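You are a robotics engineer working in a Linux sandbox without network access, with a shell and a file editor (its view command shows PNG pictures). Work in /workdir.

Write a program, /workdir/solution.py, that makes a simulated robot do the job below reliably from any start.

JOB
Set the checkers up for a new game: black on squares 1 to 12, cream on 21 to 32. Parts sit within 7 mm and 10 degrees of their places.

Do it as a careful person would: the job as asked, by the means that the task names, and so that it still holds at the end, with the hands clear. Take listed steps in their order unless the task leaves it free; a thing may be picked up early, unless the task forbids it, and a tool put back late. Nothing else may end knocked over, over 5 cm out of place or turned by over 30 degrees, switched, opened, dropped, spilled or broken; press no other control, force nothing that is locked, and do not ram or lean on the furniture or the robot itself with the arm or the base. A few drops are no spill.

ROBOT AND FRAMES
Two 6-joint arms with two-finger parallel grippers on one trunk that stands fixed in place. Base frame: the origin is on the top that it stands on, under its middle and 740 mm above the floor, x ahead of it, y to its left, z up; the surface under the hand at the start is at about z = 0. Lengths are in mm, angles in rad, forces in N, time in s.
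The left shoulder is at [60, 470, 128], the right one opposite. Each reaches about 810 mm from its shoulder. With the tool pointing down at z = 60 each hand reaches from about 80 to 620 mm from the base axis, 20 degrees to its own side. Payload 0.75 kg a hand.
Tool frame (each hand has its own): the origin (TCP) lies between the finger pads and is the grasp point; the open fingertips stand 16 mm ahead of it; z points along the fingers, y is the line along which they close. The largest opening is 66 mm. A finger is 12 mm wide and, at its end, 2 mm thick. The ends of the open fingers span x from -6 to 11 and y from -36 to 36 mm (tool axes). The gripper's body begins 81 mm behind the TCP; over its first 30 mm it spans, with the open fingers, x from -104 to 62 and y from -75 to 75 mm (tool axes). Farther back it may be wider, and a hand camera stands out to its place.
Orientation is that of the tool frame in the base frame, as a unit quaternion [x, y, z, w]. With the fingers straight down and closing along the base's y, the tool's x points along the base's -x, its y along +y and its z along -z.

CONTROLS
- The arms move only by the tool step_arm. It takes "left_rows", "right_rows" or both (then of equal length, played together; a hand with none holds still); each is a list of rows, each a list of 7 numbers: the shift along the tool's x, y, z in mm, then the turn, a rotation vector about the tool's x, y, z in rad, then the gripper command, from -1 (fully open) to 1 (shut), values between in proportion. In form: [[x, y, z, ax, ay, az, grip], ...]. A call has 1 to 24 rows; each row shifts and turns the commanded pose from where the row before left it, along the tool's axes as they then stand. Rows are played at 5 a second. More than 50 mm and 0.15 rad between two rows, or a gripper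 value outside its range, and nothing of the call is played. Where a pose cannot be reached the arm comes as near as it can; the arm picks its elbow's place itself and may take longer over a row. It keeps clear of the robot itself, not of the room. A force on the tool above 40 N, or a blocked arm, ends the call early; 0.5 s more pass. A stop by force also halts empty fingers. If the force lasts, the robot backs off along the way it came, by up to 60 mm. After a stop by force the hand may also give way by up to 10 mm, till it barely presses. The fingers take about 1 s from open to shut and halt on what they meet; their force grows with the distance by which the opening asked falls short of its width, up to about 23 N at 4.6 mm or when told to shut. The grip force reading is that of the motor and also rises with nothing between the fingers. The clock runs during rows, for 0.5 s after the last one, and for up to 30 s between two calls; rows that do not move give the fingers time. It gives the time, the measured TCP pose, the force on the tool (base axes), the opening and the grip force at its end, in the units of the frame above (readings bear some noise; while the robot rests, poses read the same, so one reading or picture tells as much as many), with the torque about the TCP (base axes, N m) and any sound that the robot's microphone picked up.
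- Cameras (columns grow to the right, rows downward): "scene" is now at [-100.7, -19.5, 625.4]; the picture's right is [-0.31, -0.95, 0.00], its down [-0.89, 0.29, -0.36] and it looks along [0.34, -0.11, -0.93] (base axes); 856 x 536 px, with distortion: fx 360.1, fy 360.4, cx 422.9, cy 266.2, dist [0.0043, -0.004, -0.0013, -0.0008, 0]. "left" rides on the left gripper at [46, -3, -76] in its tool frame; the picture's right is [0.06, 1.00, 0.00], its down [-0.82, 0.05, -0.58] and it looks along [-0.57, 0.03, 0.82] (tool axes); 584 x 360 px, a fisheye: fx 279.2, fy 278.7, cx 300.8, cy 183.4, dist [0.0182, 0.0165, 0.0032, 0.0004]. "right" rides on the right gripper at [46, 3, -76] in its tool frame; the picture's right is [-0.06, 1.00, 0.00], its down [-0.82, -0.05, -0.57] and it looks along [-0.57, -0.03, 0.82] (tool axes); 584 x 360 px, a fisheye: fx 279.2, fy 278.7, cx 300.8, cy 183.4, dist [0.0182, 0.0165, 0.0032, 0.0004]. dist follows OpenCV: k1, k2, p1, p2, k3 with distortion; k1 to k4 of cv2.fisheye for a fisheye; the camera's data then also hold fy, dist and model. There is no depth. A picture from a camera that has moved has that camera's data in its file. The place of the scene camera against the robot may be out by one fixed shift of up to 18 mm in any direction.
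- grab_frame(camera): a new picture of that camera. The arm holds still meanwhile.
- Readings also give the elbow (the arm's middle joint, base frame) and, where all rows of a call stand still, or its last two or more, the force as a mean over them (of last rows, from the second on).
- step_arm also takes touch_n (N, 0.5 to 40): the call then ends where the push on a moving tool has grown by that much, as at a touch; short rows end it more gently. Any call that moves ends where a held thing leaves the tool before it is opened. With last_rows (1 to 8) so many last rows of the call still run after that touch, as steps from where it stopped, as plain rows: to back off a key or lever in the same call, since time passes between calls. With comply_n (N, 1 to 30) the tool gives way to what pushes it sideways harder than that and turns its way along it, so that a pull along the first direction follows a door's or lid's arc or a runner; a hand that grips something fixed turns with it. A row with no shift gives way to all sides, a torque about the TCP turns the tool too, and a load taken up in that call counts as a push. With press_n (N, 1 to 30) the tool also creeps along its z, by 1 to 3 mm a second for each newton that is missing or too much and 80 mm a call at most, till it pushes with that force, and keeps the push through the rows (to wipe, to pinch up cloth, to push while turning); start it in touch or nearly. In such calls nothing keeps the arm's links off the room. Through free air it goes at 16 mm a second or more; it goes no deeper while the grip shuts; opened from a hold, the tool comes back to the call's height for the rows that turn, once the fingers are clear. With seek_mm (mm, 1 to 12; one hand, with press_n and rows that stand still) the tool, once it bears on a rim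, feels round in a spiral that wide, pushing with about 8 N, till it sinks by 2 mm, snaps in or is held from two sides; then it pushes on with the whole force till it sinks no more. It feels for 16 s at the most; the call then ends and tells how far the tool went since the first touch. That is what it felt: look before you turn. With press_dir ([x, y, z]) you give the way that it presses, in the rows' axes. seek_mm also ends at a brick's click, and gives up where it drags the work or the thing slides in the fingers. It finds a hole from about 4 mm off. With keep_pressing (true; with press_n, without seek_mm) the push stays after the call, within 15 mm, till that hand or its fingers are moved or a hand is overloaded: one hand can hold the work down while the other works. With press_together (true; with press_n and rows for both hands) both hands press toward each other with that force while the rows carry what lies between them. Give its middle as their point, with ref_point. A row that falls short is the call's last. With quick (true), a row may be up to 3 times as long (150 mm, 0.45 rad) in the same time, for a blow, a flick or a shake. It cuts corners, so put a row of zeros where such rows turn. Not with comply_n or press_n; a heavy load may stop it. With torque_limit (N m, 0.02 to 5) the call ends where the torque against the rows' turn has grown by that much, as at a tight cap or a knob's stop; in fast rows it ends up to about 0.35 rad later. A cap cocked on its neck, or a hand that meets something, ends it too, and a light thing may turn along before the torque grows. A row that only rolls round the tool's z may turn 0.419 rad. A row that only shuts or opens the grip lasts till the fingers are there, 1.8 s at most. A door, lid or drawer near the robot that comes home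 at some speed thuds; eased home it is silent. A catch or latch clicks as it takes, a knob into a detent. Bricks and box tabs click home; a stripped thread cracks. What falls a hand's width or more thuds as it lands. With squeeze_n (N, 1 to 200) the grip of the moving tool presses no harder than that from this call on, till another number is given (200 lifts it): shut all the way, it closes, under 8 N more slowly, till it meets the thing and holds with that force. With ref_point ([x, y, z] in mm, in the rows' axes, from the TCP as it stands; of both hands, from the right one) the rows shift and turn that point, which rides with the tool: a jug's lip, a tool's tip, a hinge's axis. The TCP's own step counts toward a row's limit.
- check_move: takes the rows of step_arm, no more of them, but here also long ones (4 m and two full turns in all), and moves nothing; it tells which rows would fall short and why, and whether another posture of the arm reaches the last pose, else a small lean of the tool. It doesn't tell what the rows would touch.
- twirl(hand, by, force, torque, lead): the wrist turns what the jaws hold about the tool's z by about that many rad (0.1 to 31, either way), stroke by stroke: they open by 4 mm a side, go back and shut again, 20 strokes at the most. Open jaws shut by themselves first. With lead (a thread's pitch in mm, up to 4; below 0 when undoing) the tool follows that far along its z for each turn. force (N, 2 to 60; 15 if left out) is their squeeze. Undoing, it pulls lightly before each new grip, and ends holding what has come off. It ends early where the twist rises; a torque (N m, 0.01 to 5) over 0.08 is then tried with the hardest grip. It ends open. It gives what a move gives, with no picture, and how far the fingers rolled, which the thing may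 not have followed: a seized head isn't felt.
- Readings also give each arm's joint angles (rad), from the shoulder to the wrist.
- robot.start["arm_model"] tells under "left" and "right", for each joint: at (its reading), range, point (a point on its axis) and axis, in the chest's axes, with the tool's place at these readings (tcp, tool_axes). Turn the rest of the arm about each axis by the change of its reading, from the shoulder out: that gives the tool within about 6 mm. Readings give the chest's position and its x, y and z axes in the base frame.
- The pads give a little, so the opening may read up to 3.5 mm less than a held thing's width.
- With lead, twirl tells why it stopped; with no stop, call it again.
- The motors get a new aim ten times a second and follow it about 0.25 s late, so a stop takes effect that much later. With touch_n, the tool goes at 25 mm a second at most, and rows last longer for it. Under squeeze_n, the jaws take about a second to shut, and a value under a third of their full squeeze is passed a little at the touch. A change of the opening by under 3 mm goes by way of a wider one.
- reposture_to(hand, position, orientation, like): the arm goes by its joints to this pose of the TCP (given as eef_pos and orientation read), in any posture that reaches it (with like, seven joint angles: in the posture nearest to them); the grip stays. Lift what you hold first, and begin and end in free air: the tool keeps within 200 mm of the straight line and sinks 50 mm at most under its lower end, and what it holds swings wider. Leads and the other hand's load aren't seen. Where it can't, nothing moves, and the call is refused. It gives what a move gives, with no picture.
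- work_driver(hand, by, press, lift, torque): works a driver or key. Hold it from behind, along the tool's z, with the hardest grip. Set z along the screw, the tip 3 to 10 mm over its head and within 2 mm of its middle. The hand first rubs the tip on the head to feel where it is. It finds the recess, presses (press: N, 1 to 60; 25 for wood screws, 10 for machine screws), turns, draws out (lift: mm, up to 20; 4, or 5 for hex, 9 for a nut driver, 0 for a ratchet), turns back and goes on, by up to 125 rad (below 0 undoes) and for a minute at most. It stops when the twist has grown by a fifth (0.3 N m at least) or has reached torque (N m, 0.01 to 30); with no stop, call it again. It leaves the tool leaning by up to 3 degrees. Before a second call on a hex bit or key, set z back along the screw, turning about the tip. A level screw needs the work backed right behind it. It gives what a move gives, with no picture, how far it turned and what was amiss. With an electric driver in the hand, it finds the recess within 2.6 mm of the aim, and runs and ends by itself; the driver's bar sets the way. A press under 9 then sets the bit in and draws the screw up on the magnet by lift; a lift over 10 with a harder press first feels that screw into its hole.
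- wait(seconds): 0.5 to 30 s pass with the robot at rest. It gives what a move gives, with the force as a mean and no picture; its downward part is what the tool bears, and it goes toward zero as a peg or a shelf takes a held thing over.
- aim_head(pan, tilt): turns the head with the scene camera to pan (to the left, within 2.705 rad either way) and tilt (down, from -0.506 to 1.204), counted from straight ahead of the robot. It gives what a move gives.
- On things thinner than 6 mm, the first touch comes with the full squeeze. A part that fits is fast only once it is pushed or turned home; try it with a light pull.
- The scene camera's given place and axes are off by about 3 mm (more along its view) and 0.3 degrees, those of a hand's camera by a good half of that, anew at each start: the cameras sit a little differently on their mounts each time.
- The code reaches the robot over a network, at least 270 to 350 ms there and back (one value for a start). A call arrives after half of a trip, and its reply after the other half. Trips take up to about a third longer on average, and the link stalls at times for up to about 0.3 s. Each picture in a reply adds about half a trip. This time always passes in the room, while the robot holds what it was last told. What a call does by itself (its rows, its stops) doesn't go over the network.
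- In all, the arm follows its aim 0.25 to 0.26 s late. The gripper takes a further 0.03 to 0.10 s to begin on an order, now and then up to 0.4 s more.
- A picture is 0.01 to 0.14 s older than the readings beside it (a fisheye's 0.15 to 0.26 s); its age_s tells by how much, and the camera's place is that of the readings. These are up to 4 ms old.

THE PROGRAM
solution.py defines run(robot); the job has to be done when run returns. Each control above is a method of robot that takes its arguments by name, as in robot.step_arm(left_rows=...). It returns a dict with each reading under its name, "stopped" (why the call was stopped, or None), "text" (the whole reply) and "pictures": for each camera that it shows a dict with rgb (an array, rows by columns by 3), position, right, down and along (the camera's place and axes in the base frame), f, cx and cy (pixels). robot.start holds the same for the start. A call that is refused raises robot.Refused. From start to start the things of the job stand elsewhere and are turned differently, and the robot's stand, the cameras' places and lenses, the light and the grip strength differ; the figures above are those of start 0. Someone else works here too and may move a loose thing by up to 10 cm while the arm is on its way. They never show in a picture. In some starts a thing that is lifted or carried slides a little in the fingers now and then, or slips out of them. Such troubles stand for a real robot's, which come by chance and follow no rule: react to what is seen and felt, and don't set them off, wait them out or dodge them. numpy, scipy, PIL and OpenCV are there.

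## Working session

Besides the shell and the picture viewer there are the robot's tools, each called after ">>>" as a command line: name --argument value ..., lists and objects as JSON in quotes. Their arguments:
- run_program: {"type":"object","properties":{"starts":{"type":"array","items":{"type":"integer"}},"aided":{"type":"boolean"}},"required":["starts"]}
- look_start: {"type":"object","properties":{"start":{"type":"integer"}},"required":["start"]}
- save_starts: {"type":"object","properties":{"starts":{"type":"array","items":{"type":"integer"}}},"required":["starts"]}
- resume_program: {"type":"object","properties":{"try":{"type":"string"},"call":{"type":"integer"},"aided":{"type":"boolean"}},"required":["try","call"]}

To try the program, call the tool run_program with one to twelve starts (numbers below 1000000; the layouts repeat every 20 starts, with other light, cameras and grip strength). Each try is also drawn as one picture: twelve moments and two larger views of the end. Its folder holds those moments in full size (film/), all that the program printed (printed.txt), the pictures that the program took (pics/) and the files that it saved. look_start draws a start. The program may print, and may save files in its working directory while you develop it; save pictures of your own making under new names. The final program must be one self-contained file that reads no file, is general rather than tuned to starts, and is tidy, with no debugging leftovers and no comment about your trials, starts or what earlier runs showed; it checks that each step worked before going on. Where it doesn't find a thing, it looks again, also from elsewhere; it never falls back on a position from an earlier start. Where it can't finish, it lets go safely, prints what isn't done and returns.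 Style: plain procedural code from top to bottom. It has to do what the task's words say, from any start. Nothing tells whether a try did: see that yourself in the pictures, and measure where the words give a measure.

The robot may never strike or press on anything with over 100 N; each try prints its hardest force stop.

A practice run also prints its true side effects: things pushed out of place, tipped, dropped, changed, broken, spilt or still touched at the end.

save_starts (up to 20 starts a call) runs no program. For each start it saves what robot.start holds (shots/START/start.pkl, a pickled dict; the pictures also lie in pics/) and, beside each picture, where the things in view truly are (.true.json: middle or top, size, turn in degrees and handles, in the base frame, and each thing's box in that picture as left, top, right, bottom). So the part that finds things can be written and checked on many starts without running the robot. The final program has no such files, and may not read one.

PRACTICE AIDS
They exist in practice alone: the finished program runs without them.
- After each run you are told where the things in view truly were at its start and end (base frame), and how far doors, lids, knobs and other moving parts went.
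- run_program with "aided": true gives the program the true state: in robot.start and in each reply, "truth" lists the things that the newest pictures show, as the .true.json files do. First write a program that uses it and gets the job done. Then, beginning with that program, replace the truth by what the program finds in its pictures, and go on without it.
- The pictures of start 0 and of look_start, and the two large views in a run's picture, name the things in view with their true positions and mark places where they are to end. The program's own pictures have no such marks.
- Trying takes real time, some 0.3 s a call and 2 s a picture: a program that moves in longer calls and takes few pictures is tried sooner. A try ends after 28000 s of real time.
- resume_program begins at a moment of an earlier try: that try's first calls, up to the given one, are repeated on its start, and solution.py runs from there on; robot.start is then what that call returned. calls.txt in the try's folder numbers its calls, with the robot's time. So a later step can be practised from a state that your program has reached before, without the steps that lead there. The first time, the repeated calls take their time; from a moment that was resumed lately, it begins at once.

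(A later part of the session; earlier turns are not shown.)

>>> run_program --starts '[10,11,3,5,56,67]'

```text
start 10: the program ran to its end; ended at 774 s after 555 calls; force stops 0; side effects: none; picture: runs/030_start10/film.png
truly, at the start (base frame, mm): checker middle [351.0, -262.0, 21.0], turned 4.0 degrees; checker middle [351.0, -206.0, 21.0], turned -68.0 degrees; checker middle [351.0, -151.0, 21.0], turned -33.0 degrees; checker middle [351.0, -95.0, 21.0], turned -170.0 degrees; checker middle [323.0, -179.0, 21.0], turned -28.0 degrees; checker middle [323.0, -123.0, 21.0], turned 18.0 degrees; checker middle [324.0, -68.0, 21.0], turned 91.0 degrees; checker middle [156.0, -234.0, 21.0], turned 104.0 degrees; checker middle [157.0, -179.0, 21.0], turned -132.0 degrees; checker middle [158.0, -123.0, 21.0], turned -86.0 degrees; checker middle [158.0, -68.0, 21.0], turned -5.0 degrees; checker middle [184.0, -262.0, 21.0], turned -61.0 degrees; checker middle [184.0, -151.0, 21.0], turned -107.0 degrees; checker middle [212.0, -179.0, 21.0], turned -17.0 degrees; checker middle [214.0, -68.0, 21.0], turned -79.0 degrees; checker middle [270.0, -234.0, 21.0], turned -128.0 degrees
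truly, at the end (base frame, mm): checker middle [347.0, -263.0, 21.0], turned 5.0 degrees; checker middle [348.0, -210.0, 21.0], turned -68.0 degrees; checker middle [347.0, -152.0, 21.0], turned -32.0 degrees; checker middle [346.0, -97.0, 21.0], turned -170.0 degrees; checker middle [319.0, -180.0, 21.0], turned -27.0 degrees; checker middle [319.0, -125.0, 21.0], turned 18.0 degrees; checker middle [319.0, -69.0, 21.0], turned 92.0 degrees; checker middle [152.0, -236.0, 21.0], turned 104.0 degrees; checker middle [153.0, -181.0, 21.0], turned -131.0 degrees; checker middle [153.0, -126.0, 21.0], turned -85.0 degrees; checker middle [153.0, -70.0, 21.0], turned -5.0 degrees; checker middle [180.0, -264.0, 21.0], turned -61.0 degrees; checker middle [179.0, -153.0, 21.0], turned -106.0 degrees; checker middle [208.0, -181.0, 21.0], turned -16.0 degrees; checker middle [209.0, -70.0, 21.0], turned -79.0 degrees; checker middle [292.0, -266.0, 21.0], turned -37.0 degrees
The checkers are set up.
calls 555 surveys 8 picks 14 fails 3 cpu 110

start 11: the program ran to its end; ended at 1179 s after 882 calls; force stops 0; side effects: none; picture: runs/030_start11/film.png
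truly, at the start (base frame, mm): checker middle [351.0, -262.0, 21.0], turned 4.0 degrees; checker middle [351.0, -206.0, 21.0], turned -68.0 degrees; checker middle [352.0, -151.0, 21.0], turned -33.0 degrees; checker middle [351.0, -95.0, 21.0], turned -170.0 degrees; checker middle [323.0, -178.0, 21.0], turned -28.0 degrees; checker middle [323.0, -123.0, 21.0], turned 18.0 degrees; checker middle [324.0, -68.0, 21.0], turned 91.0 degrees; checker middle [156.0, -234.0, 21.0], turned 104.0 degrees; checker middle [157.0, -178.0, 21.0], turned -132.0 degrees; checker middle [158.0, -123.0, 21.0], turned -86.0 degrees; checker middle [158.0, -68.0, 21.0], turned -5.0 degrees; checker middle [184.0, -262.0, 21.0], turned -61.0 degrees; checker middle [184.0, -151.0, 21.0], turned -107.0 degrees; checker middle [212.0, -178.0, 21.0], turned -17.0 degrees; checker middle [214.0, -68.0, 21.0], turned -79.0 degrees; checker middle [270.0, -234.0, 21.0], turned -128.0 degrees
truly, at the end (base frame, mm): checker middle [354.0, -265.0, 21.0], turned 4.0 degrees; checker middle [354.0, -209.0, 21.0], turned -68.0 degrees; checker middle [355.0, -154.0, 21.0], turned -33.0 degrees; checker middle [355.0, -98.0, 21.0], turned -170.0 degrees; checker middle [327.0, -181.0, 21.0], turned -28.0 degrees; checker middle [327.0, -126.0, 21.0], turned 18.0 degrees; checker middle [328.0, -71.0, 21.0], turned 91.0 degrees; checker middle [160.0, -236.0, 21.0], turned 104.0 degrees; checker middle [161.0, -181.0, 21.0], turned -132.0 degrees; checker middle [162.0, -125.0, 21.0], turned -86.0 degrees; checker middle [162.0, -70.0, 21.0], turned -6.0 degrees; checker middle [187.0, -264.0, 21.0], turned -62.0 degrees; checker middle [187.0, -153.0, 21.0], turned -107.0 degrees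; checker middle [216.0, -181.0, 21.0], turned -17.0 degrees; checker middle [218.0, -70.0, 21.0], turned -79.0 degrees; checker middle [300.0, -267.0, 21.0], turned -37.0 degrees
The checkers are set up.
calls 882 surveys 15 picks 19 fails 5 cpu 191

start 3: the program ran to its end; ended at 1521 s after 1057 calls; force stops 0; side effects: none; picture: runs/030_start3/film.png
truly, at the start (base frame, mm): checker middle [351.0, -262.0, 21.0], turned 4.0 degrees; checker middle [351.0, -206.0, 21.0], turned -68.0 degrees; checker middle [351.0, -151.0, 21.0], turned -33.0 degrees; checker middle [351.0, -95.0, 21.0], turned -170.0 degrees; checker middle [323.0, -179.0, 21.0], turned -28.0 degrees; checker middle [323.0, -123.0, 21.0], turned 18.0 degrees; checker middle [324.0, -68.0, 21.0], turned 91.0 degrees; checker middle [156.0, -234.0, 21.0], turned 104.0 degrees; checker middle [157.0, -179.0, 21.0], turned -132.0 degrees; checker middle [158.0, -123.0, 21.0], turned -86.0 degrees; checker middle [158.0, -68.0, 21.0], turned -5.0 degrees; checker middle [184.0, -262.0, 21.0], turned -61.0 degrees; checker middle [184.0, -151.0, 21.0], turned -107.0 degrees; checker middle [212.0, -179.0, 21.0], turned -17.0 degrees; checker middle [214.0, -68.0, 21.0], turned -79.0 degrees; checker middle [270.0, -234.0, 21.0], turned -128.0 degrees
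truly, at the end (base frame, mm): checker middle [347.0, -269.0, 21.0], turned 3.0 degrees; checker middle [348.0, -213.0, 21.0], turned -69.0 degrees; checker middle [350.0, -158.0, 21.0], turned -34.0 degrees; checker middle [350.0, -103.0, 21.0], turned -171.0 degrees; checker middle [321.0, -185.0, 21.0], turned -29.0 degrees; checker middle [322.0, -130.0, 21.0], turned 17.0 degrees; checker middle [323.0, -74.0, 21.0], turned 90.0 degrees; checker middle [153.0, -238.0, 21.0], turned 103.0 degrees; checker middle [155.0, -182.0, 21.0], turned -133.0 degrees; checker middle [157.0, -127.0, 21.0], turned -87.0 degrees; checker middle [157.0, -71.0, 21.0], turned -6.0 degrees; checker middle [180.0, -266.0, 21.0], turned -62.0 degrees; checker middle [182.0, -155.0, 21.0], turned -108.0 degrees; checker middle [210.0, -183.0, 21.0], turned -18.0 degrees; checker middle [213.0, -72.0, 21.0], turned -80.0 degrees; checker middle [292.0, -271.0, 21.0], turned -38.0 degrees
Not done: square 28 lacks its cream man.
calls 1057 surveys 21 picks 22 fails 9 cpu 280

start 5: the program ran to its end; ended at 664 s after 474 calls; force stops 0; side effects: none; picture: runs/030_start5/film.png
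truly, at the start (base frame, mm): checker middle [351.0, -262.0, 21.0], turned 4.0 degrees; checker middle [351.0, -206.0, 21.0], turned -68.0 degrees; checker middle [352.0, -151.0, 21.0], turned -33.0 degrees; checker middle [351.0, -95.0, 21.0], turned -170.0 degrees; checker middle [323.0, -178.0, 21.0], turned -28.0 degrees; checker middle [323.0, -123.0, 21.0], turned 18.0 degrees; checker middle [324.0, -68.0, 21.0], turned 91.0 degrees; checker middle [156.0, -234.0, 21.0], turned 104.0 degrees; checker middle [157.0, -178.0, 21.0], turned -132.0 degrees; checker middle [158.0, -123.0, 21.0], turned -86.0 degrees; checker middle [158.0, -68.0, 21.0], turned -5.0 degrees; checker middle [184.0, -262.0, 21.0], turned -61.0 degrees; checker middle [184.0, -151.0, 21.0], turned -107.0 degrees; checker middle [212.0, -178.0, 21.0], turned -17.0 degrees; checker middle [214.0, -68.0, 21.0], turned -79.0 degrees; checker middle [270.0, -234.0, 21.0], turned -128.0 degrees
truly, at the end (base frame, mm): checker middle [338.0, -286.0, 21.0], turned 5.0 degrees; checker middle [338.0, -231.0, 21.0], turned -67.0 degrees; checker middle [338.0, -176.0, 21.0], turned -32.0 degrees; checker middle [337.0, -120.0, 21.0], turned -170.0 degrees; checker middle [310.0, -203.0, 21.0], turned -27.0 degrees; checker middle [310.0, -148.0, 21.0], turned 18.0 degrees; checker middle [310.0, -93.0, 21.0], turned 92.0 degrees; checker middle [144.0, -260.0, 21.0], turned 104.0 degrees; checker middle [144.0, -205.0, 21.0], turned -131.0 degrees; checker middle [144.0, -149.0, 21.0], turned -85.0 degrees; checker middle [144.0, -94.0, 21.0], turned -5.0 degrees; checker middle [171.0, -287.0, 21.0], turned -61.0 degrees; checker middle [170.0, -177.0, 21.0], turned -106.0 degrees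; checker middle [199.0, -204.0, 21.0], turned -16.0 degrees; checker middle [200.0, -93.0, 21.0], turned -79.0 degrees; checker middle [283.0, -288.0, 21.0], turned -37.0 degrees
The checkers are set up.
calls 474 surveys 6 picks 11 fails 0 cpu 89

start 56: the program ran to its end; ended at 731 s after 512 calls; force stops 0; side effects: none; picture: runs/030_start56/film.png
truly, at the start (base frame, mm): checker middle [451.0, -262.0, 21.0], turned 4.0 degrees; checker middle [451.0, -206.0, 21.0], turned -68.0 degrees; checker middle [451.0, -151.0, 21.0], turned -33.0 degrees; checker middle [451.0, -96.0, 21.0], turned -170.0 degrees; checker middle [423.0, -179.0, 21.0], turned -28.0 degrees; checker middle [423.0, -123.0, 21.0], turned 18.0 degrees; checker middle [424.0, -68.0, 21.0], turned 91.0 degrees; checker middle [256.0, -234.0, 21.0], turned 104.0 degrees; checker middle [257.0, -179.0, 21.0], turned -132.0 degrees; checker middle [258.0, -123.0, 21.0], turned -86.0 degrees; checker middle [258.0, -68.0, 21.0], turned -5.0 degrees; checker middle [284.0, -262.0, 21.0], turned -61.0 degrees; checker middle [284.0, -151.0, 21.0], turned -107.0 degrees; checker middle [312.0, -179.0, 21.0], turned -17.0 degrees; checker middle [314.0, -68.0, 21.0], turned -79.0 degrees; checker middle [370.0, -234.0, 21.0], turned -128.0 degrees
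truly, at the end (base frame, mm): checker middle [444.0, -262.0, 21.0], turned 4.0 degrees; checker middle [444.0, -206.0, 21.0], turned -68.0 degrees; checker middle [445.0, -151.0, 21.0], turned -33.0 degrees; checker middle [445.0, -96.0, 21.0], turned -170.0 degrees; checker middle [417.0, -179.0, 21.0], turned -28.0 degrees; checker middle [417.0, -123.0, 21.0], turned 18.0 degrees; checker middle [417.0, -68.0, 21.0], turned 91.0 degrees; checker middle [249.0, -234.0, 21.0], turned 104.0 degrees; checker middle [251.0, -179.0, 21.0], turned -132.0 degrees; checker middle [251.0, -123.0, 21.0], turned -86.0 degrees; checker middle [251.0, -68.0, 21.0], turned -5.0 degrees; checker middle [277.0, -262.0, 21.0], turned -61.0 degrees; checker middle [277.0, -151.0, 21.0], turned -107.0 degrees; checker middle [306.0, -179.0, 21.0], turned -17.0 degrees; checker middle [307.0, -68.0, 21.0], turned -79.0 degrees; checker middle [389.0, -266.0, 21.0], turned -97.0 degrees
The checkers are set up.
calls 512 surveys 6 picks 12 fails 0 cpu 89

start 67: the program ran to its end; ended at 1494 s after 1060 calls; force stops 0; side effects: none; picture: runs/030_start67/film.png
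truly, at the start (base frame, mm): checker middle [351.0, -312.0, 21.0], turned 4.0 degrees; checker middle [351.0, -256.0, 21.0], turned -68.0 degrees; checker middle [351.0, -201.0, 21.0], turned -33.0 degrees; checker middle [351.0, -145.0, 21.0], turned -170.0 degrees; checker middle [323.0, -229.0, 21.0], turned -28.0 degrees; checker middle [323.0, -173.0, 21.0], turned 18.0 degrees; checker middle [324.0, -118.0, 21.0], turned 91.0 degrees; checker middle [156.0, -284.0, 21.0], turned 104.0 degrees; checker middle [157.0, -229.0, 21.0], turned -132.0 degrees; checker middle [158.0, -173.0, 21.0], turned -86.0 degrees; checker middle [158.0, -118.0, 21.0], turned -5.0 degrees; checker middle [184.0, -312.0, 21.0], turned -61.0 degrees; checker middle [184.0, -201.0, 21.0], turned -107.0 degrees; checker middle [212.0, -229.0, 21.0], turned -17.0 degrees; checker middle [214.0, -118.0, 21.0], turned -79.0 degrees; checker middle [270.0, -284.0, 21.0], turned -128.0 degrees
truly, at the end (base frame, mm): checker middle [351.0, -311.0, 21.0], turned 5.0 degrees; checker middle [350.0, -256.0, 21.0], turned -67.0 degrees; checker middle [350.0, -200.0, 21.0], turned -32.0 degrees; checker middle [350.0, -145.0, 21.0], turned -170.0 degrees; checker middle [322.0, -228.0, 21.0], turned -27.0 degrees; checker middle [322.0, -173.0, 21.0], turned 18.0 degrees; checker middle [322.0, -118.0, 21.0], turned 92.0 degrees; checker middle [156.0, -285.0, 21.0], turned 104.0 degrees; checker middle [157.0, -229.0, 21.0], turned -131.0 degrees; checker middle [157.0, -174.0, 21.0], turned -85.0 degrees; checker middle [156.0, -119.0, 21.0], turned -5.0 degrees; checker middle [183.0, -312.0, 21.0], turned -61.0 degrees; checker middle [183.0, -201.0, 21.0], turned -106.0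 degrees; checker middle [211.0, -229.0, 21.0], turned -16.0 degrees; checker middle [212.0, -118.0, 21.0], turned -79.0 degrees; checker middle [294.0, -314.0, 21.0], turned -38.0 degrees
The checkers are set up.
calls 1060 surveys 20 picks 25 fails 10 cpu 250
```

```bash
cd /workdir; cat > dev/story.py <<'E'
import sys,re
for r in sys.argv[1:]:
    print('==',r)
    T=open(f'runs/{r}/trace.txt').read().split('\n'); out=[]; on=not any('SCRAMBLED' in t for t in T); why=''
    for t in T:
        if 'SCRAMBLED' in t: on=True
        if not on: continue
        n=t.split()[0] if t.split() else ''
        m=re.search(r'next_move\s*= \[(\S+) \[([^\]]*)\]',t)
        if m: out.append('\n%s %s->%s'%(n,m.group(1).split('|')[0]+')',','.join('%.0f'%float(x) for x in m.group(2).split()))); why=''
        if 'LOST' in t: why+=' LOST'
        if 'left the tool' in t: why+=' slip'
        if '< descend  = F' in t: why+=' descend'
        if re.search('as_expected.*False',t): why+=' unexpected'
        if '< sight_man  = F' in t: why+=' sight'
        if 'gap 0.0' in t and 'empty' not in why: why+=' empty'
        if 'force on the tool passed' in t: why+=' 40N'
        m=re.search(r'< (pick_up|put_down|fetch) += (False|None|\[\])',t)
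        if m: out.append(' FAIL %s:%s'%(m.group(1),why))
        if '> fetch' in t: out.append(' fetch')
        if '> survey' in t: out.append(' S')
        if '< search_table' in t: out.append(' search'+t.split('=')[1])
    print(''.join(out)[:3500])
E
python dev/story.py 030_start3 030_start67 030_start11 030_start10
```

```text
== 030_start3
 S
149 X(-38.1,31.3,0)->-50,170,-18
180 X(0.8,1.2,0)->0,170,-18
211 b(13.0,41.0,0)->42,14,0
242 b(16.0,-66.8,0)->42,-97,0
271 b(15.3,99.6,0)->42,69,0
305 c(-11.3,72.1,0)->-42,42,0
336 b(13.0,-13.9,0)->69,-69,0
366 c(42.7,-38.7,0)->-42,-69,0
396 b(-0.6,226.7,-18)->42,-42,0 S
419 b(-52.1,174.1,-18)->42,-42,0 FAIL pick_up: S
456 b(-1.7,176.9,-18)->42,-42,0 FAIL pick_up: S
493 b(-2.7,231.6,-18)->42,-42,0 FAIL pick_up: sight S
521 c(167.6,-158.3,-18)->-69,-42,0
556 b(-52.1,174.2,-18)->42,-42,0 S
579 b(-52.2,173.9,-18)->42,-42,0 FAIL pick_up: S
616 b(-1.9,176.8,-18)->42,-42,0 FAIL pick_up: S
655 b(-52.2,174.0,-18)->42,-42,0 FAIL pick_up: S
693 b(-1.6,177.2,-18)->42,-42,0 FAIL pick_up: S
731 c(156.3,180.7,-18)->-69,69,0 fetch FAIL fetch: S
759 b(-52.0,173.9,-18)->42,-42,0 FAIL pick_up: S
796 b(-1.9,176.8,-18)->42,-42,0 FAIL pick_up: S
833 c(154.3,180.1,-18)->-69,69,0 fetch FAIL fetch: S
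859 c(155.5,180.2,-18)->-69,69,0 fetch FAIL fetch: S
885 c(155.1,180.4,-18)->-69,69,0 fetch FAIL fetch: S search [b(58.4,276.6,-18|0.38,0.25)]
915 b(58.4,276.6,-18)->42,-42,0 fetch
970 b(48.6,169.5,-18)->42,-42,0 S
993 b(48.8,168.8,-18)->42,-42,0 S search []
== 030_start67
 S
151 X(-33.4,44.7,0)->-50,170,-18
181 X(-9.4,42.3,0)->50,170,-18
213 b(13.2,40.9,0)->42,14,0
242 b(16.0,-66.7,0)->42,-97,0
272 b(15.4,99.7,0)->42,69,0
303 c(-11.3,72.1,0)->-42,42,0
333 b(12.9,-13.8,0)->69,-69,0
362 c(42.9,-38.7,0)->-42,-69,0
392 c(36.3,-192.1,-18)->-69,-42,0 S
415 c(34.8,-189.8,-18)->-69,-42,0
448 b(51.5,173.2,-18)->42,-42,0 S
471 b(51.4,172.8,-18)->42,-42,0 FAIL pick_up: S
507 b(-49.8,171.3,-18)->42,-42,0 FAIL pick_up: S
542 c(100.8,169.2,-18)->-69,69,0
576 b(51.2,173.2,-18)->42,-42,0 S
599 b(51.4,173.4,-18)->42,-42,0 FAIL pick_up: S
635 b(-49.6,171.8,-18)->42,-42,0 FAIL pick_up: S
671 b(51.4,173.6,-18)->42,-42,0 FAIL pick_up: S
706 b(-49.5,171.9,-18)->42,-42,0 S
765 X(43.4,-40.9,0)->50,-170,-18
795 b(51.7,173.6,-18)->42,-42,0 S
818 b(50.7,-169.1,-18)->42,-42,0 FAIL pick_up: S
854 b(50.5,-169.3,-18)->42,-42,0 FAIL pick_up: S
890 b(50.5,-169.0,-18)->42,-42,0 FAIL pick_up: S
928 b(51.3,173.7,-18)->42,-42,0 FAIL pick_up: S
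963 b(50.2,-168.8,-18)->42,-42,0 FAIL pick_up: S search [b(-31.0,287.2,-18|0.45,0.23)]
1002 b(-31.0,287.2,-18)->42,-42,0 S
== 030_start11
 S
146 c(-45.6,-15.7,6)->-42,-14,0 FAIL pick_up: unexpected sight S
174 c(-45.6,-15.5,6)->-69,-42,0 FAIL put_down: unexpected sight S
230 X(-44.3,-37.1,0)->-50,170,-18
260 b(13.0,-13.5,0)->42,14,0
290 b(15.8,-66.6,0)->42,-97,0
321 b(15.2,99.7,0)->42,69,0
357 c(-11.1,72.3,0)->-42,42,0
388 c(42.9,-38.7,0)->-42,-69,0
419 b(12.7,41.1,0)->42,-42,0
450 c(90.1,-198.1,-18)->-69,69,0 S
473 c(89.6,-192.8,-18)->-69,69,0
506 b(-53.6,174.0,-18)->69,-69,0 S
529 b(-53.4,174.1,-18)->69,-69,0 FAIL pick_up: S
564 b(-53.4,174.3,-18)->69,-69,0 S
622 X(69.4,-70.4,0)->170,-50,-18
653 b(68.9,223.1,-18)->69,-69,0 S
676 b(169.7,-49.4,-18)->69,-69,0 FAIL pick_up: S
711 b(169.8,-49.3,-18)->69,-69,0 FAIL pick_up: S
746 b(69.1,223.3,-18)->69,-69,0 fetch
800 b(50.4,171.6,-18)->69,-69,0 S
823 b(50.4,170.5,-18)->69,-69,0 S
== 030_start10
 S
141 b(12.9,41.1,0)->42,14,0
172 b(16.0,-66.8,0)->42,-97,0
202 b(15.3,99.7,0)->42,69,0
232 c(-41.0,-117.1,0)->-42,-69,0 FAIL pick_up: sight S
260 b(95.0,-37.3,0)->97,-42,0
290 c(-41.1,-106.0,0)->-42,-69,0 FAIL pick_up: S
327 c(-11.2,72.2,0)->-69,69,0
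357 b(12.9,-13.8,0)->69,-69,0
387 c(42.7,-38.7,0)->-42,-69,0
417 b(-45.3,21.0,0)->42,-42,0
447 c(-40.6,-103.7,0)->-69,-42,0 FAIL put_down: slip descend S
495 c(97.2,-186.0,-18)->-42,42,0 S
```

```bash
cd /workdir; awk '$1>=731 && $1<=738' runs/030_start3/trace.txt | cut -c1-170 | head -12; python - <<'E'
import re,glob
for f in sorted(glob.glob('runs/030*/trace.txt')+glob.glob('runs/029*/trace.txt')+glob.glob('runs/021*/trace.txt')):
    cur=None; out=[]
    for t in open(f):
        m=re.search(r'> pick_up +b\((-?[\d.]+),(-?[\d.]+),-18\|([\d.]+),(-?[\d.]+)',t)
        if m: cur=[float(m.group(1)),float(m.group(2))]; out.append('\n   (%.0f,%.0f) survey %s/%s close'%(*cur,m.group(3),m.group(4)))
        m=re.search(r'find_men \[[^\]]*\] = \[(.*)\]',t)
        if m and cur:
            for x,y,s,fc in re.findall(r'b\((-?[\d.]+),(-?[\d.]+),-18\|([\d.]+),(-?[\d.]+)',m.group(1)):
                if abs(float(x)-cur[0])+abs(float(y)-cur[1])<25: out.append(' %s/%s'%(s,fc))
        if '< pick_up' in t and cur: out.append(' '+t.split()[-1]); cur=None
    if out: print(f,''.join(out[:40]))
E
```

```text
731     look #166  n 123 at [80.  99.7 44.7] tip 44.2 dshift [-4.6  3.2  0.3] twist [-1.2  0.3 -0.5]
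731     find_men [69.  99.9  0. ] = [b(42.3,70.0,0|0.83,0.69) b(69.3,99.6,0|0.73,0.43) b(96.7,72.3,0|0.70,0.54)]
731   < inspect  = [c(-96.0,44.5,0|0.78,0.45) c(-70.1,-93.8,0|0.77,0.49) c(-41.6,-68.6,0|0.77,0.48) c(-97.5,-66.3,0|0.77,0.49) c(-41.3,41.3,0|0.74,0.46) c(-70.0,16.9,0|0.
731   find_men [  0.   0. -18.] = [b(-52.1,174.1,-18|0.84,0.31) b(-1.9,176.8,-18|0.67,-0.02) c(156.3,180.7,-18|0.41,0.08)]
731   bare 170,-100 170,-50 170,0 170,50 170,100 50,170 -100,170 -100,-170 -50,-170 -0,-170 50,-170
731 < survey  = [c(-96.0,44.5,0|0.78,0.45) c(-70.1,-93.8,0|0.77,0.49) c(-41.6,-68.6,0|0.77,0.48) c(-97.5,-66.3,0|0.77,0.49) c(-41.3,41.3,0|0.74,0.46) c(-70.0,16.9,0|0.74,
731  whats_left 1 = square 10 lacks its black man; square 28 lacks its cream man
731  next_move  = [c(156.3,180.7,-18|0.41,0.08) [-69.4  69.4   0. ]]
731 > fetch   c(156.3,180.7,-18|0.41,0.08)
732   drive [ 0.   0.  58.1] -> at [80.1 99.2 89.1] tip 87.9 lag [ -4.4  -3.9 -14.3] tilt [-0.9 -1.9] gap 65.9 push -5.0 
733   drive [  -4.8 -363.2  115. ] -> at [  79.1 -261.1  214. ] tip 213.4 lag [-0.1 -1.  -4.4] tilt [-0.7 -0.9] gap 65.9 push -3.1 
734    find_board  = True
runs/021_start0/trace.txt 
   (-4,259) survey 0.41/0.23 close 0.60/0.26 0.61/0.24 0.62/0.29 True
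   (-4,168) survey 0.61/0.24 close 0.60/0.17 0.69/0.35 0.66/0.34 True
runs/021_start11/trace.txt 
   (73,220) survey 0.60/0.32 close 0.61/0.26 0.68/0.35 0.68/0.35 True
   (50,170) survey 0.71/0.35 close 0.62/0.31 0.59/0.34 0.60/0.25 True
runs/021_start14/trace.txt 
   (-22,306) survey 0.42/0.14 close 0.63/0.29 0.61/0.27 0.61/0.29 True
   (1,169) survey 0.66/0.33 close 0.64/0.40 0.63/0.30 0.66/0.37 True
runs/021_start5/trace.txt 
   (-179,104) survey 0.46/0.27 close 0.71/0.50 0.72/0.48 0.70/0.47 True
runs/021_start8/trace.txt 
   (-54,383) survey 0.50/0.06 close 0.62/0.29 0.61/0.22 0.56/0.21 True
   (-99,171) survey 0.63/0.27 close 0.60/0.23 0.62/0.37 0.56/0.24 True
   (-276,195) survey 0.34/0.20 close False
runs/029_start0/trace.txt 
   (-4,259) survey 0.40/0.23 close 0.62/0.31 0.60/0.26 0.61/0.29 True
   (-3,172) survey 0.62/0.39 close 0.62/0.20 0.66/0.26 0.64/0.28 True
runs/029_start14/trace.txt 
   (-24,306) survey 0.41/0.12 close 0.63/0.27 0.60/0.21 0.59/0.20 True
   (-1,172) survey 0.58/0.33 close 0.68/0.42 0.68/0.33 0.65/0.34 True
runs/029_start5/trace.txt 
   (-180,103) survey 0.48/0.29 close 0.69/0.41 0.72/0.47 0.68/0.42 True
runs/029_start52/trace.txt 
   (164,143) survey 0.46/0.08 close 0.64/0.33 0.67/0.36 0.72/0.36 True
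runs/030_start11/trace.txt 
   (-53,174) survey 0.66/0.03 close 0.56/0.10 0.53/0.01 0.55/0.01 False
   (-53,174) survey 0.63/0.04 close 0.47/-0.03 0.49/0.07 0.46/0.12 True
   (170,-49) survey 0.57/0.14 close 0.50/-0.06 0.56/0.01 0.58/0.03 False
   (170,-49) survey 0.60/0.15 close 0.59/0.09 0.60/0.05 0.53/-0.10 False
   (69,223) survey 0.62/0.35 close 0.61/0.28 0.67/0.32 0.67/0.35 True
   (50,170) survey 0.68/0.44 close 0.61/0.32 0.61/0.27 0.60/0.33 True
runs/030_start3/trace.txt 
   (-52,174) survey 0.81/0.28 close 0.71/0.11 0.63/0.06 0.54/0.01 False
   (-2,177) survey 0.67/0.04 close 0.52/0.03 0.52/0.03 0.56/0.03 False
   (-3,232) survey 0.51/0.16 close False
   (-52,174) survey 0.81/0.29 close 0.70/0.07 0.65/0.01 0.63/0.03 False
   (-2,177) survey 0.65/-0.02 close 0.58/0.11 0.53/0.02 0.48/-0.11 False
   (-52,174) survey 0.82/0.31 close 0.71/0.03 0.65/-0.06 0.63/-0.05 False
   (-2,177) survey 0.62/-0.03 close 0.59/0.08 0.51/0.10 0.48/0.04 False
   (-52,174) survey 0.81/0.28 close 0.70/-0.02 0.66/0.02 0.54/0.01 False
   (-2,177) survey 0.67/0.02 close 0.63/0.00 0.58/-0.03
runs/030_start67/trace.txt 
   (51,173) survey 0.76/0.13 close 0.66/-0.02 0.65/0.02 0.54/0.06 False
   (-50,171) survey 0.67/0.03 close 0.50/0.10 0.51/0.02 0.50/0.07 False
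   (51,173) survey 0.75/0.13 close 0.70/0.04 0.65/-0.01 0.62/0.08 False
   (-50,172) survey 0.65/0.05 close 0.54/0.03 0.48/0.06 0.50/0.06 False
   (51,174) survey 0.74/0.12 close 0.73/0.13 0.67/0.02 0.60/-0.04 False
   (-50,172) survey 0.69/0.10 close 0.53/0.04 0.44/0.03 0.42/0.14 True
   (51,-169) survey 0.53/0.08 close 0.57/0.07 0.45/0.08 0.39/-0.00 False
   (50,-169) survey 0.57/0.03 close 0.47/-0.02 0.53/-0.01 0.46/0.03 False
```

```bash
cd /workdir; ls; ls dev runs | head -120; wc dev/main.py dev/debug.py solution.py
```

```text
dev
pics
runs
shots
solution.py
start0
dev:
a_geom.py
b_men.py
data_0.pkl
data_10.pkl
data_14.pkl
data_16.pkl
data_18.pkl
data_3.pkl
data_5.pkl
data_8.pkl
debug.py
exp10.py
exp11.py
exp12.py
exp2.py
exp3.py
exp4.py
exp5.py
exp6.py
exp7.py
exp8.py
exp9.py
exp_base.py
exp_common.py
fails.py
kick.py
lv.py
main.py
main_v1.py
mont.py
odd.pkl
push.py
rel.py
relock.py
scramble.py
show.py
story.py
sum.py
t1.py
t10.py
t11.py
t12.py
t13.py
t14.py
t15.py
t16.py
t17.py
t18.py
t19.py
t2.py
t20.py
t21.py
t22.py
t23.py
t24.py
t25.py
t26.py
t27.py
t28.py
t29.py
t3.py
t30.py
t31.py
t4.py
t5.py
t6.py
t7.py
t8.py
t9.py
vis0.py

runs:
002_start11
003_start11
004_start10
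004_start11
005_start11
006_start7
007_start0
007_start10
007_start14
007_start16
007_start18
007_start3
007_start5
007_start8
008_start18
008_start3
009_start3
009_start5
010_start3
011_start3
012_start3
013_start3
014_start3
015_start20
015_start21
015_start22
015_start24
015_start26
015_start29
016_start3
017_start10
017_start3
018_start8
019_start10
019_start11
019_start3
019_start5
020_start3
021_start0
021_start11
021_start14
021_start5
021_start8
022_start41
022_start42
022_start44
022_start46
  911  5556 40845 dev/main.py
   78   327  4041 dev/debug.py
 1012  5926 45812 solution.py
 2001 11809 90698 total
```

```bash
cd /workdir; sed -n 1,330p dev/main.py
```

```text
"""Set the checkers up for a new game: black on squares 1 to 12, cream on 21 to 32.

The head camera finds the board. From then on the board's own grid tells, in every hand
picture, where the fingers truly are; the arm's readings only bridge the way between pictures.
The men are moved one at a time, and after anything unexpected the whole board is looked over anew.
A man that does not lie face up is put aside on the table, and a spare takes its place.

Board frame: origin in the middle of the playing surface, x from one player to the other, z up.
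Pinch frame: the tool's axes, with the origin midway between the ends of the fingers.
Poses are 4 x 4 matrices, lengths are in mm.
"""
from types import SimpleNamespace

import cv2
import numpy as np
from scipy.optimize import least_squares
from scipy.spatial.transform import Rotation

SQUARE = 27.75
FIELD = 4 * SQUARE              # half the width of the playing field
BOARD = 125.0                   # half the width of the board with its rim
RIM = 2.0                       # height of the rim
TABLE = -18.0                   # height of the table
MAN_RADIUS = 10.5
MAN_HEIGHT = 5.5
HOMES = {"black": range(1, 13), "cream": range(21, 33)}
MIDDLE = range(13, 21)
AT_HOME = 4.5                   # a man farther than this from its square's middle is set anew

PINCH = np.array([4.0, 0.0, 16.0])      # the pinch point in the tool frame
DOWN = np.diag([-1.0, 1.0, -1.0])       # the tool's axes with the fingers straight down
PAD = 5.0                       # half the width of a finger's end
FULL_GAP = 66.0
WORK_GAP = 38.0
SQUEEZE = 4.0                   # in N; a light grip leaves the board where it is
TIP_HEIGHT = 2.8                # the fingers hold a man by its upper half and stay off the board
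TRAVEL_HEIGHT = 32.0
ARM_RANGE = 578.0               # how far from its shoulder a hand works with the fingers down
ATTEMPTS = 4                    # a place is given up after so many failures there


# ---------------------------------------------------------------- geometry

def frame(axes, origin):
    pose = np.eye(4)
    pose[:3, :3], pose[:3, 3] = axes, origin
    return pose


def transform(pose, points):
    return np.asarray(points) @ pose[:3, :3].T + pose[:3, 3]


def turn(yaw):
    return Rotation.from_euler("z", yaw).as_matrix()


def yaw_of(pose):
    return np.arctan2(pose[1, 0], pose[0, 0])


def apart(a, b):
    return np.linalg.norm(np.asarray(a)[..., :2] - np.asarray(b)[..., :2], axis=-1)


def extent(points):
    """How far out from the board's middle the points lie, along the board's axes."""
    return np.abs(np.asarray(points)[..., :2]).max(-1)


def on_table(place):
    return place[2] < TABLE / 2


def square_centre(number, facing):
    """facing is 1 where squares 1 to 4 lie toward +x, else -1."""
    row, k = divmod(number - 1, 4)
    return facing * SQUARE * np.array([3.5 - row, 2 * k + row % 2 - 3.5, 0])


def patch(centre, z, reach, pitch):
    """A level square raster of points; rows run along x, columns along y."""
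    n = int(np.ceil(reach / pitch))
    steps = pitch * np.arange(-n, n + 1)
    x, y = np.meshgrid(centre[0] + steps, centre[1] + steps, indexing="ij")
    return np.stack([x, y, np.full_like(x, z)], -1)


# ---------------------------------------------------------------- pictures

def camera_pose(picture):
    axes = np.array([picture["right"], picture["down"], picture["along"]], float).T
    return frame(Rotation.from_matrix(axes).as_matrix(), picture["position"])


def make_view(picture, pose, mount=None, gap=None):
    """A picture with its camera's pose; mount is a hand camera's pose in the pinch frame."""
    return SimpleNamespace(picture=picture, grey=picture["rgb"].mean(2, dtype=np.float32), pose=pose, mount=mount, gap=gap)


def sample(view, points):
    """The grey values at a raster of points, and which of the points are in plain sight."""
    picture, k = view.picture, view.picture["dist"]
    rays = (points - view.pose[:3, 3]) @ view.pose[:3, :3]
    x, y = (rays[..., i] / np.maximum(rays[..., 2], 1e-3) for i in (0, 1))
    r2 = np.minimum(x * x + y * y, 4.0) + 1e-12
    if picture["model"] == "fisheye":
        t = np.arctan(np.sqrt(r2))
        scale = t * np.polyval([*k[::-1], 1], t * t) / np.sqrt(r2)
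        u, v = x * scale, y * scale
    else:
        scale = np.polyval([k[4], k[1], k[0], 1], r2)
        u = x * scale + 2 * k[2] * x * y + k[3] * (r2 + 2 * x * x)
        v = y * scale + 2 * k[3] * x * y + k[2] * (r2 + 2 * y * y)
    u = (picture["f"] * u + picture["cx"]).astype(np.float32)
    v = (picture["fy"] * v + picture["cy"]).astype(np.float32)
    grey = np.maximum(cv2.remap(view.grey, u, v, cv2.INTER_CUBIC, borderMode=cv2.BORDER_REPLICATE), 0)
    seen = (r2 < 2.6) & (u > 1) & (v > 1) & (u < view.grey.shape[1] - 2) & (v < view.grey.shape[0] - 2)
    if view.mount is not None:
        seen &= ~behind_fingers(view, rays)
    return grey, seen


def behind_fingers(view, rays):
    """Which of a hand camera's rays meet the fingers, or a man that they hold."""
    rays = rays @ view.mount[:3, :3].T
    hit = view.mount[:3, 3] - rays * view.mount[2, 3] / np.maximum(rays[..., 2:], 1e-3)
    ahead, beside = -hit[..., 0], np.abs(hit[..., 1]) - view.gap / 2
    fingers = (ahead > 0.2 * beside - PAD - 3) & (beside > np.maximum(ahead - PAD, 0) * (0.04 + 0.0064 * view.gap) - 1.5)
    return fingers | ((view.gap < 2.4 * MAN_RADIUS) & (apart(hit, (0, 0)) < 1.5 * MAN_RADIUS))


def measure_mount(picture, mount):
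    """A hand camera's true pose in the pinch frame, from the outlines of the wide open fingers.

    None unless both stand out against plain, bright ground.
    """
    view, corners = make_view(picture, mount), []
    for side in (1, -1):
        points = patch((0, side * FULL_GAP / 2), 0, 10, 0.1)[:, ::side]
        grey, _ = sample(view, points)
        dark, bright = np.percentile(grey, [10, 75])
        finger = grey < (dark + bright) / 2
        if bright < 1.6 * dark + 10 or finger[-1].any() or finger[:, 0].any():
            return None
        corner = np.flatnonzero(finger.any(1))[-1]
        edge = points[0, finger[max(corner - 70, 0):corner - 20].argmax(1), 1]
        if edge.std() > 0.3:
            return None
        corners.append([points[corner, 0, 0] - PAD, edge.mean(), 0])
    skew, spacing, _ = np.subtract(*corners)
    if abs(skew) > 1 or abs(spacing - FULL_GAP) > 4:
        return None
    return frame(mount[:3, :3], (mount[:3, 3] - np.mean(corners, 0)) * FULL_GAP / spacing - [0, 0, 0.2])


# ---------------------------------------------------------------- finding the board

def search_grid(view, reach, yaws):
    """The pose, within reach of the origin, at which the 49 inner corners of the grid show best."""
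    pitch = SQUARE / 12
    grey, seen = sample(view, patch((0, 0), 0, reach + 1.5 * FIELD, pitch))
    level = np.log(cv2.GaussianBlur(grey, (0, 0), 0.5) + 10)
    middle, n = len(level) // 2, int(reach / pitch)
    distance = apart(patch((0, 0), 0, n, 1), (0, 0)) * pitch
    best, found = -np.inf, None
    for yaw in yaws:
        warp = cv2.getRotationMatrix2D((middle, middle), -np.degrees(yaw), 1)
        image = cv2.warpAffine(level, warp, level.shape)
        valid = cv2.erode(cv2.warpAffine(seen.astype(np.float32), warp, level.shape), np.ones((5, 5)))[2:-2, 2:-2] > 0.9
        diagonals = (image[:-4, :-4], image[4:, 4:]), (image[:-4, 4:], image[4:, :-4])
        corner = [valid * (np.clip(4 * np.minimum(*light) - 2 * np.maximum(*light) - sum(dark), 0, 1) - 0.4)
                  for light, dark in (diagonals, diagonals[::-1])]
        total = np.zeros(distance.shape, np.float32)
        for i in range(-3, 4):
            for j in range(-3, 4):
                row, col = middle - 2 - n + 12 * i, middle - 2 - n + 12 * j
                total += corner[(i + j) % 2][row:row + 2 * n + 1, col:col + 2 * n + 1]
        total = cv2.GaussianBlur(total, (0, 0), 1.2) - 0.6 * distance / reach
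        i, j = np.unravel_index(total.argmax(), total.shape)
        if total[i, j] > best:
            best, found = total[i, j], frame(turn(yaw), turn(yaw) @ [(i - n) * pitch, (j - n) * pitch, 0])
    return found


def grid_edges():
    """Points on the edges between squares, with their normals from dark to light."""
    along = [(j + t) * SQUARE for j in range(-4, 4) for t in (0.15, 0.5, 0.85)]
    across = np.array([[i * SQUARE, a, 0] for i in range(-3, 4) for a in along])
    points = np.vstack([across, across[:, [1, 0, 2]]])
    normals = np.repeat(np.eye(3)[:2], len(across), 0)
    normals[np.floor((points + normals) / SQUARE).sum(1) % 2 == 1] *= -1
    return points, normals


def edges_in_sight(view):
    return sample(view, grid_edges()[0][None])[1].sum()


def fit_grid(view, stiffness):
    """Adjust the view's pose till the grid lies on the edges in the picture; count the edges that fit.

    stiffness holds the camera's tilt to what was expected.
    """
    points, normals = grid_edges()
    expected = view.pose[2, :3].copy()
    for reach in (8, 5, 3, 1.5):
        pitch = max(reach / 10, 0.25)
        offsets = np.arange(-reach - 1.5, reach + 1.6, pitch)
        profile, seen = sample(view, points[:, None] + offsets[:, None] * normals[:, None])
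        slope = cv2.GaussianBlur(np.gradient(profile, axis=1), (0, 0), sigmaX=0.7 / pitch, sigmaY=0.01)
        k = slope[:, 1:-1].argmax(1) + 1
        before, peak, after = (slope[np.arange(len(k)), k + d] for d in (-1, 0, 1))
        offset = offsets[k] + pitch * np.clip((before - after) / np.minimum(before - 2 * peak + after, -1e-6) / 2, -1, 1)
        use = seen.all(1) & (np.abs(offset) < reach)
        if use.sum() < 12:
            return 0
        use &= peak >= 0.3 * np.percentile(peak[use], 70)
        rays = (points + offset[:, None] * normals - view.pose[:3, 3])[use] @ view.pose[:3, :3]

        def adjusted(x):
            return frame(Rotation.from_rotvec(x[3:] / 200).as_matrix() @ view.pose[:3, :3], view.pose[:3, 3] + x[:3])

        def misfit(x):
            pose = adjusted(x)
            ways = rays @ pose[:3, :3].T
            hits = pose[:3, 3] - ways * pose[2, 3] / ways[:, 2:]
            off = ((hits - points[use]) * normals[use]).sum(1)
            return np.append(off / np.hypot(1, 4 * off / reach), stiffness * (pose[2, :3] - expected))

        fit = least_squares(misfit, np.zeros(6), max_nfev=30)
        view.pose = adjusted(fit.x)
    return (np.abs(fit.fun[:-3]) < 0.3).sum()


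def lock_on(view, reach, max_yaw, stiffness):
    """Correct the view's pose by the grid, if that shows within reach and max_yaw degrees of its expected place."""
    expected = view.pose
    view.pose = np.linalg.inv(search_grid(view, reach, np.radians(np.arange(-max_yaw, max_yaw + 1, 2.5)))) @ view.pose
    fit_grid(view, stiffness)
    recount = search_grid(view, 2.2 * SQUARE, [0])
    view.pose[:3, 3] -= SQUARE * np.round(recount[:3, 3] / SQUARE)
    if fit_grid(view, stiffness) >= max(30, 0.35 * edges_in_sight(view)):
        return True
    view.pose = expected
    return False


def read_facing(views, men):
    """Which way round the board lies: each number is printed in the corner toward square 4."""
    votes = []
    for number in range(1, 33):
        centre = square_centre(number, 1)
        if all(apart(man.place, centre) > 2 * MAN_RADIUS for man in men):
            for view in views:
                corners = [sample(view, patch(centre + side * np.array([8, 8, 0]), 0, 4, 0.5)) for side in (1, -1)]
                if all(seen.all() for _, seen in corners):
                    votes.append(corners[0][0].std() - corners[1][0].std())
    return 1 if np.sign(votes).sum() >= 0 else -1


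# ---------------------------------------------------------------- finding the men

def arc_field(grey, pitch, faint):
    """The doubled direction of the edges and ridges in an image; of length 1 where they are not faint."""
    level = cv2.GaussianBlur(np.log(grey + 20), (0, 0), 0.35 / pitch)
    gx, gy = np.gradient(level, pitch)
    (gxx, gxy), gyy = np.gradient(gx, pitch), np.gradient(gy, pitch, axis=1)
    field = (gx + 1j * gy) ** 2 + 10 * (gxx - gyy + 2j * gxy) * (gxx + gyy)
    return field / (np.abs(field) + faint ** 2)


def sample_from_above(view, points, margin):
    """The grey values at a raster of points, and weights that favour those seen from straight above."""
    grey, seen = sample(view, points)
    sight = view.pose[:3, 3] - points
    steep = sight[..., 2] ** 2 / (sight ** 2).sum(-1)
    return grey, cv2.erode(seen.astype(np.float32), np.ones((margin, margin))) * steep ** 8


def roundness(arcs, pitch, inner, outer):
    """For each point of a raster, how well the arcs between two radii run round it."""
    x, y, _ = patch((0, 0), 0, outer, pitch).transpose(2, 0, 1)
    band = (np.hypot(x, y) > inner) & (np.hypot(x, y) < outer)
    return sum(cv2.filter2D(part, -1, band * np.sin(n * np.arctan2(y, x)) / band.sum(), borderType=cv2.BORDER_CONSTANT)
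               for n, part in zip((2, 4), arcs))


def find_rings(views, points, faint):
    """The men whose tops lie in a raster of points, told by their concentric rings; the clearest first.

    Only slanting arcs count, so the board's own edges do not. face tells how clearly the inner rings show:
    a man's underside is a plain dark disc.
    """
    pitch = apart(points[0, 0], points[0, 1])
    arcs, blend, total = 0, 0, 1e-9
    for view in views:
        grey, weight = sample_from_above(view, points, 5)
        field = arc_field(grey, pitch, faint)
        arcs = arcs + weight * np.array([field.imag, (field ** 2 / (np.abs(field) + 1e-6)).imag])
        blend, total = blend + weight * grey, total + weight
    rings, face = roundness(arcs / total, pitch, 3, MAN_RADIUS + 0.7), roundness(arcs / total, pitch, 2, 5.5)
    blend, covered, men = blend / total, total > 1e-6, []
    while rings.max() > 0.23:
        distance = apart(points, points.reshape(-1, 3)[rings.argmax()])
        if covered[distance < MAN_RADIUS].mean() > 0.75:
            top = points[(distance < 3) & (rings > 0.8 * rings.max())].mean(0)
            shade = np.percentile(blend[covered & (distance < 8)], 30) / np.percentile(blend[covered & (distance < 30)] + 1, 85)
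            colour = "cream" if shade > (0.4 if on_table(top) else 0.65) else "black"
            men.append(SimpleNamespace(place=top - [0, 0, MAN_HEIGHT], colour=colour, strength=rings.max(), face=face[distance < 1].mean()))
        rings[distance < 1.3 * MAN_RADIUS] = 0
    return men


def find_men(views, place, reach=50):
    """The men that lie round a place and on its level, which is that of the board or of the table."""
    if on_table(place):
        men = find_rings(views, patch(place, place[2] + MAN_HEIGHT, reach, 0.8), 0.03)
        return [man for man in men if extent(man.place) > BOARD + MAN_RADIUS / 2]
    men = find_rings(views, patch(place, place[2] + MAN_HEIGHT, reach, 0.6), 0.08)
    return [man for man in men if extent(man.place) < BOARD - 3]


def nearest(men, place, reach):
    man = min(men, key=lambda man: apart(man.place, place), default=None)
    return man if man is not None and apart(man.place, place) < reach else None


def without(men, man):
    return [other for other in men if other is not man]
```

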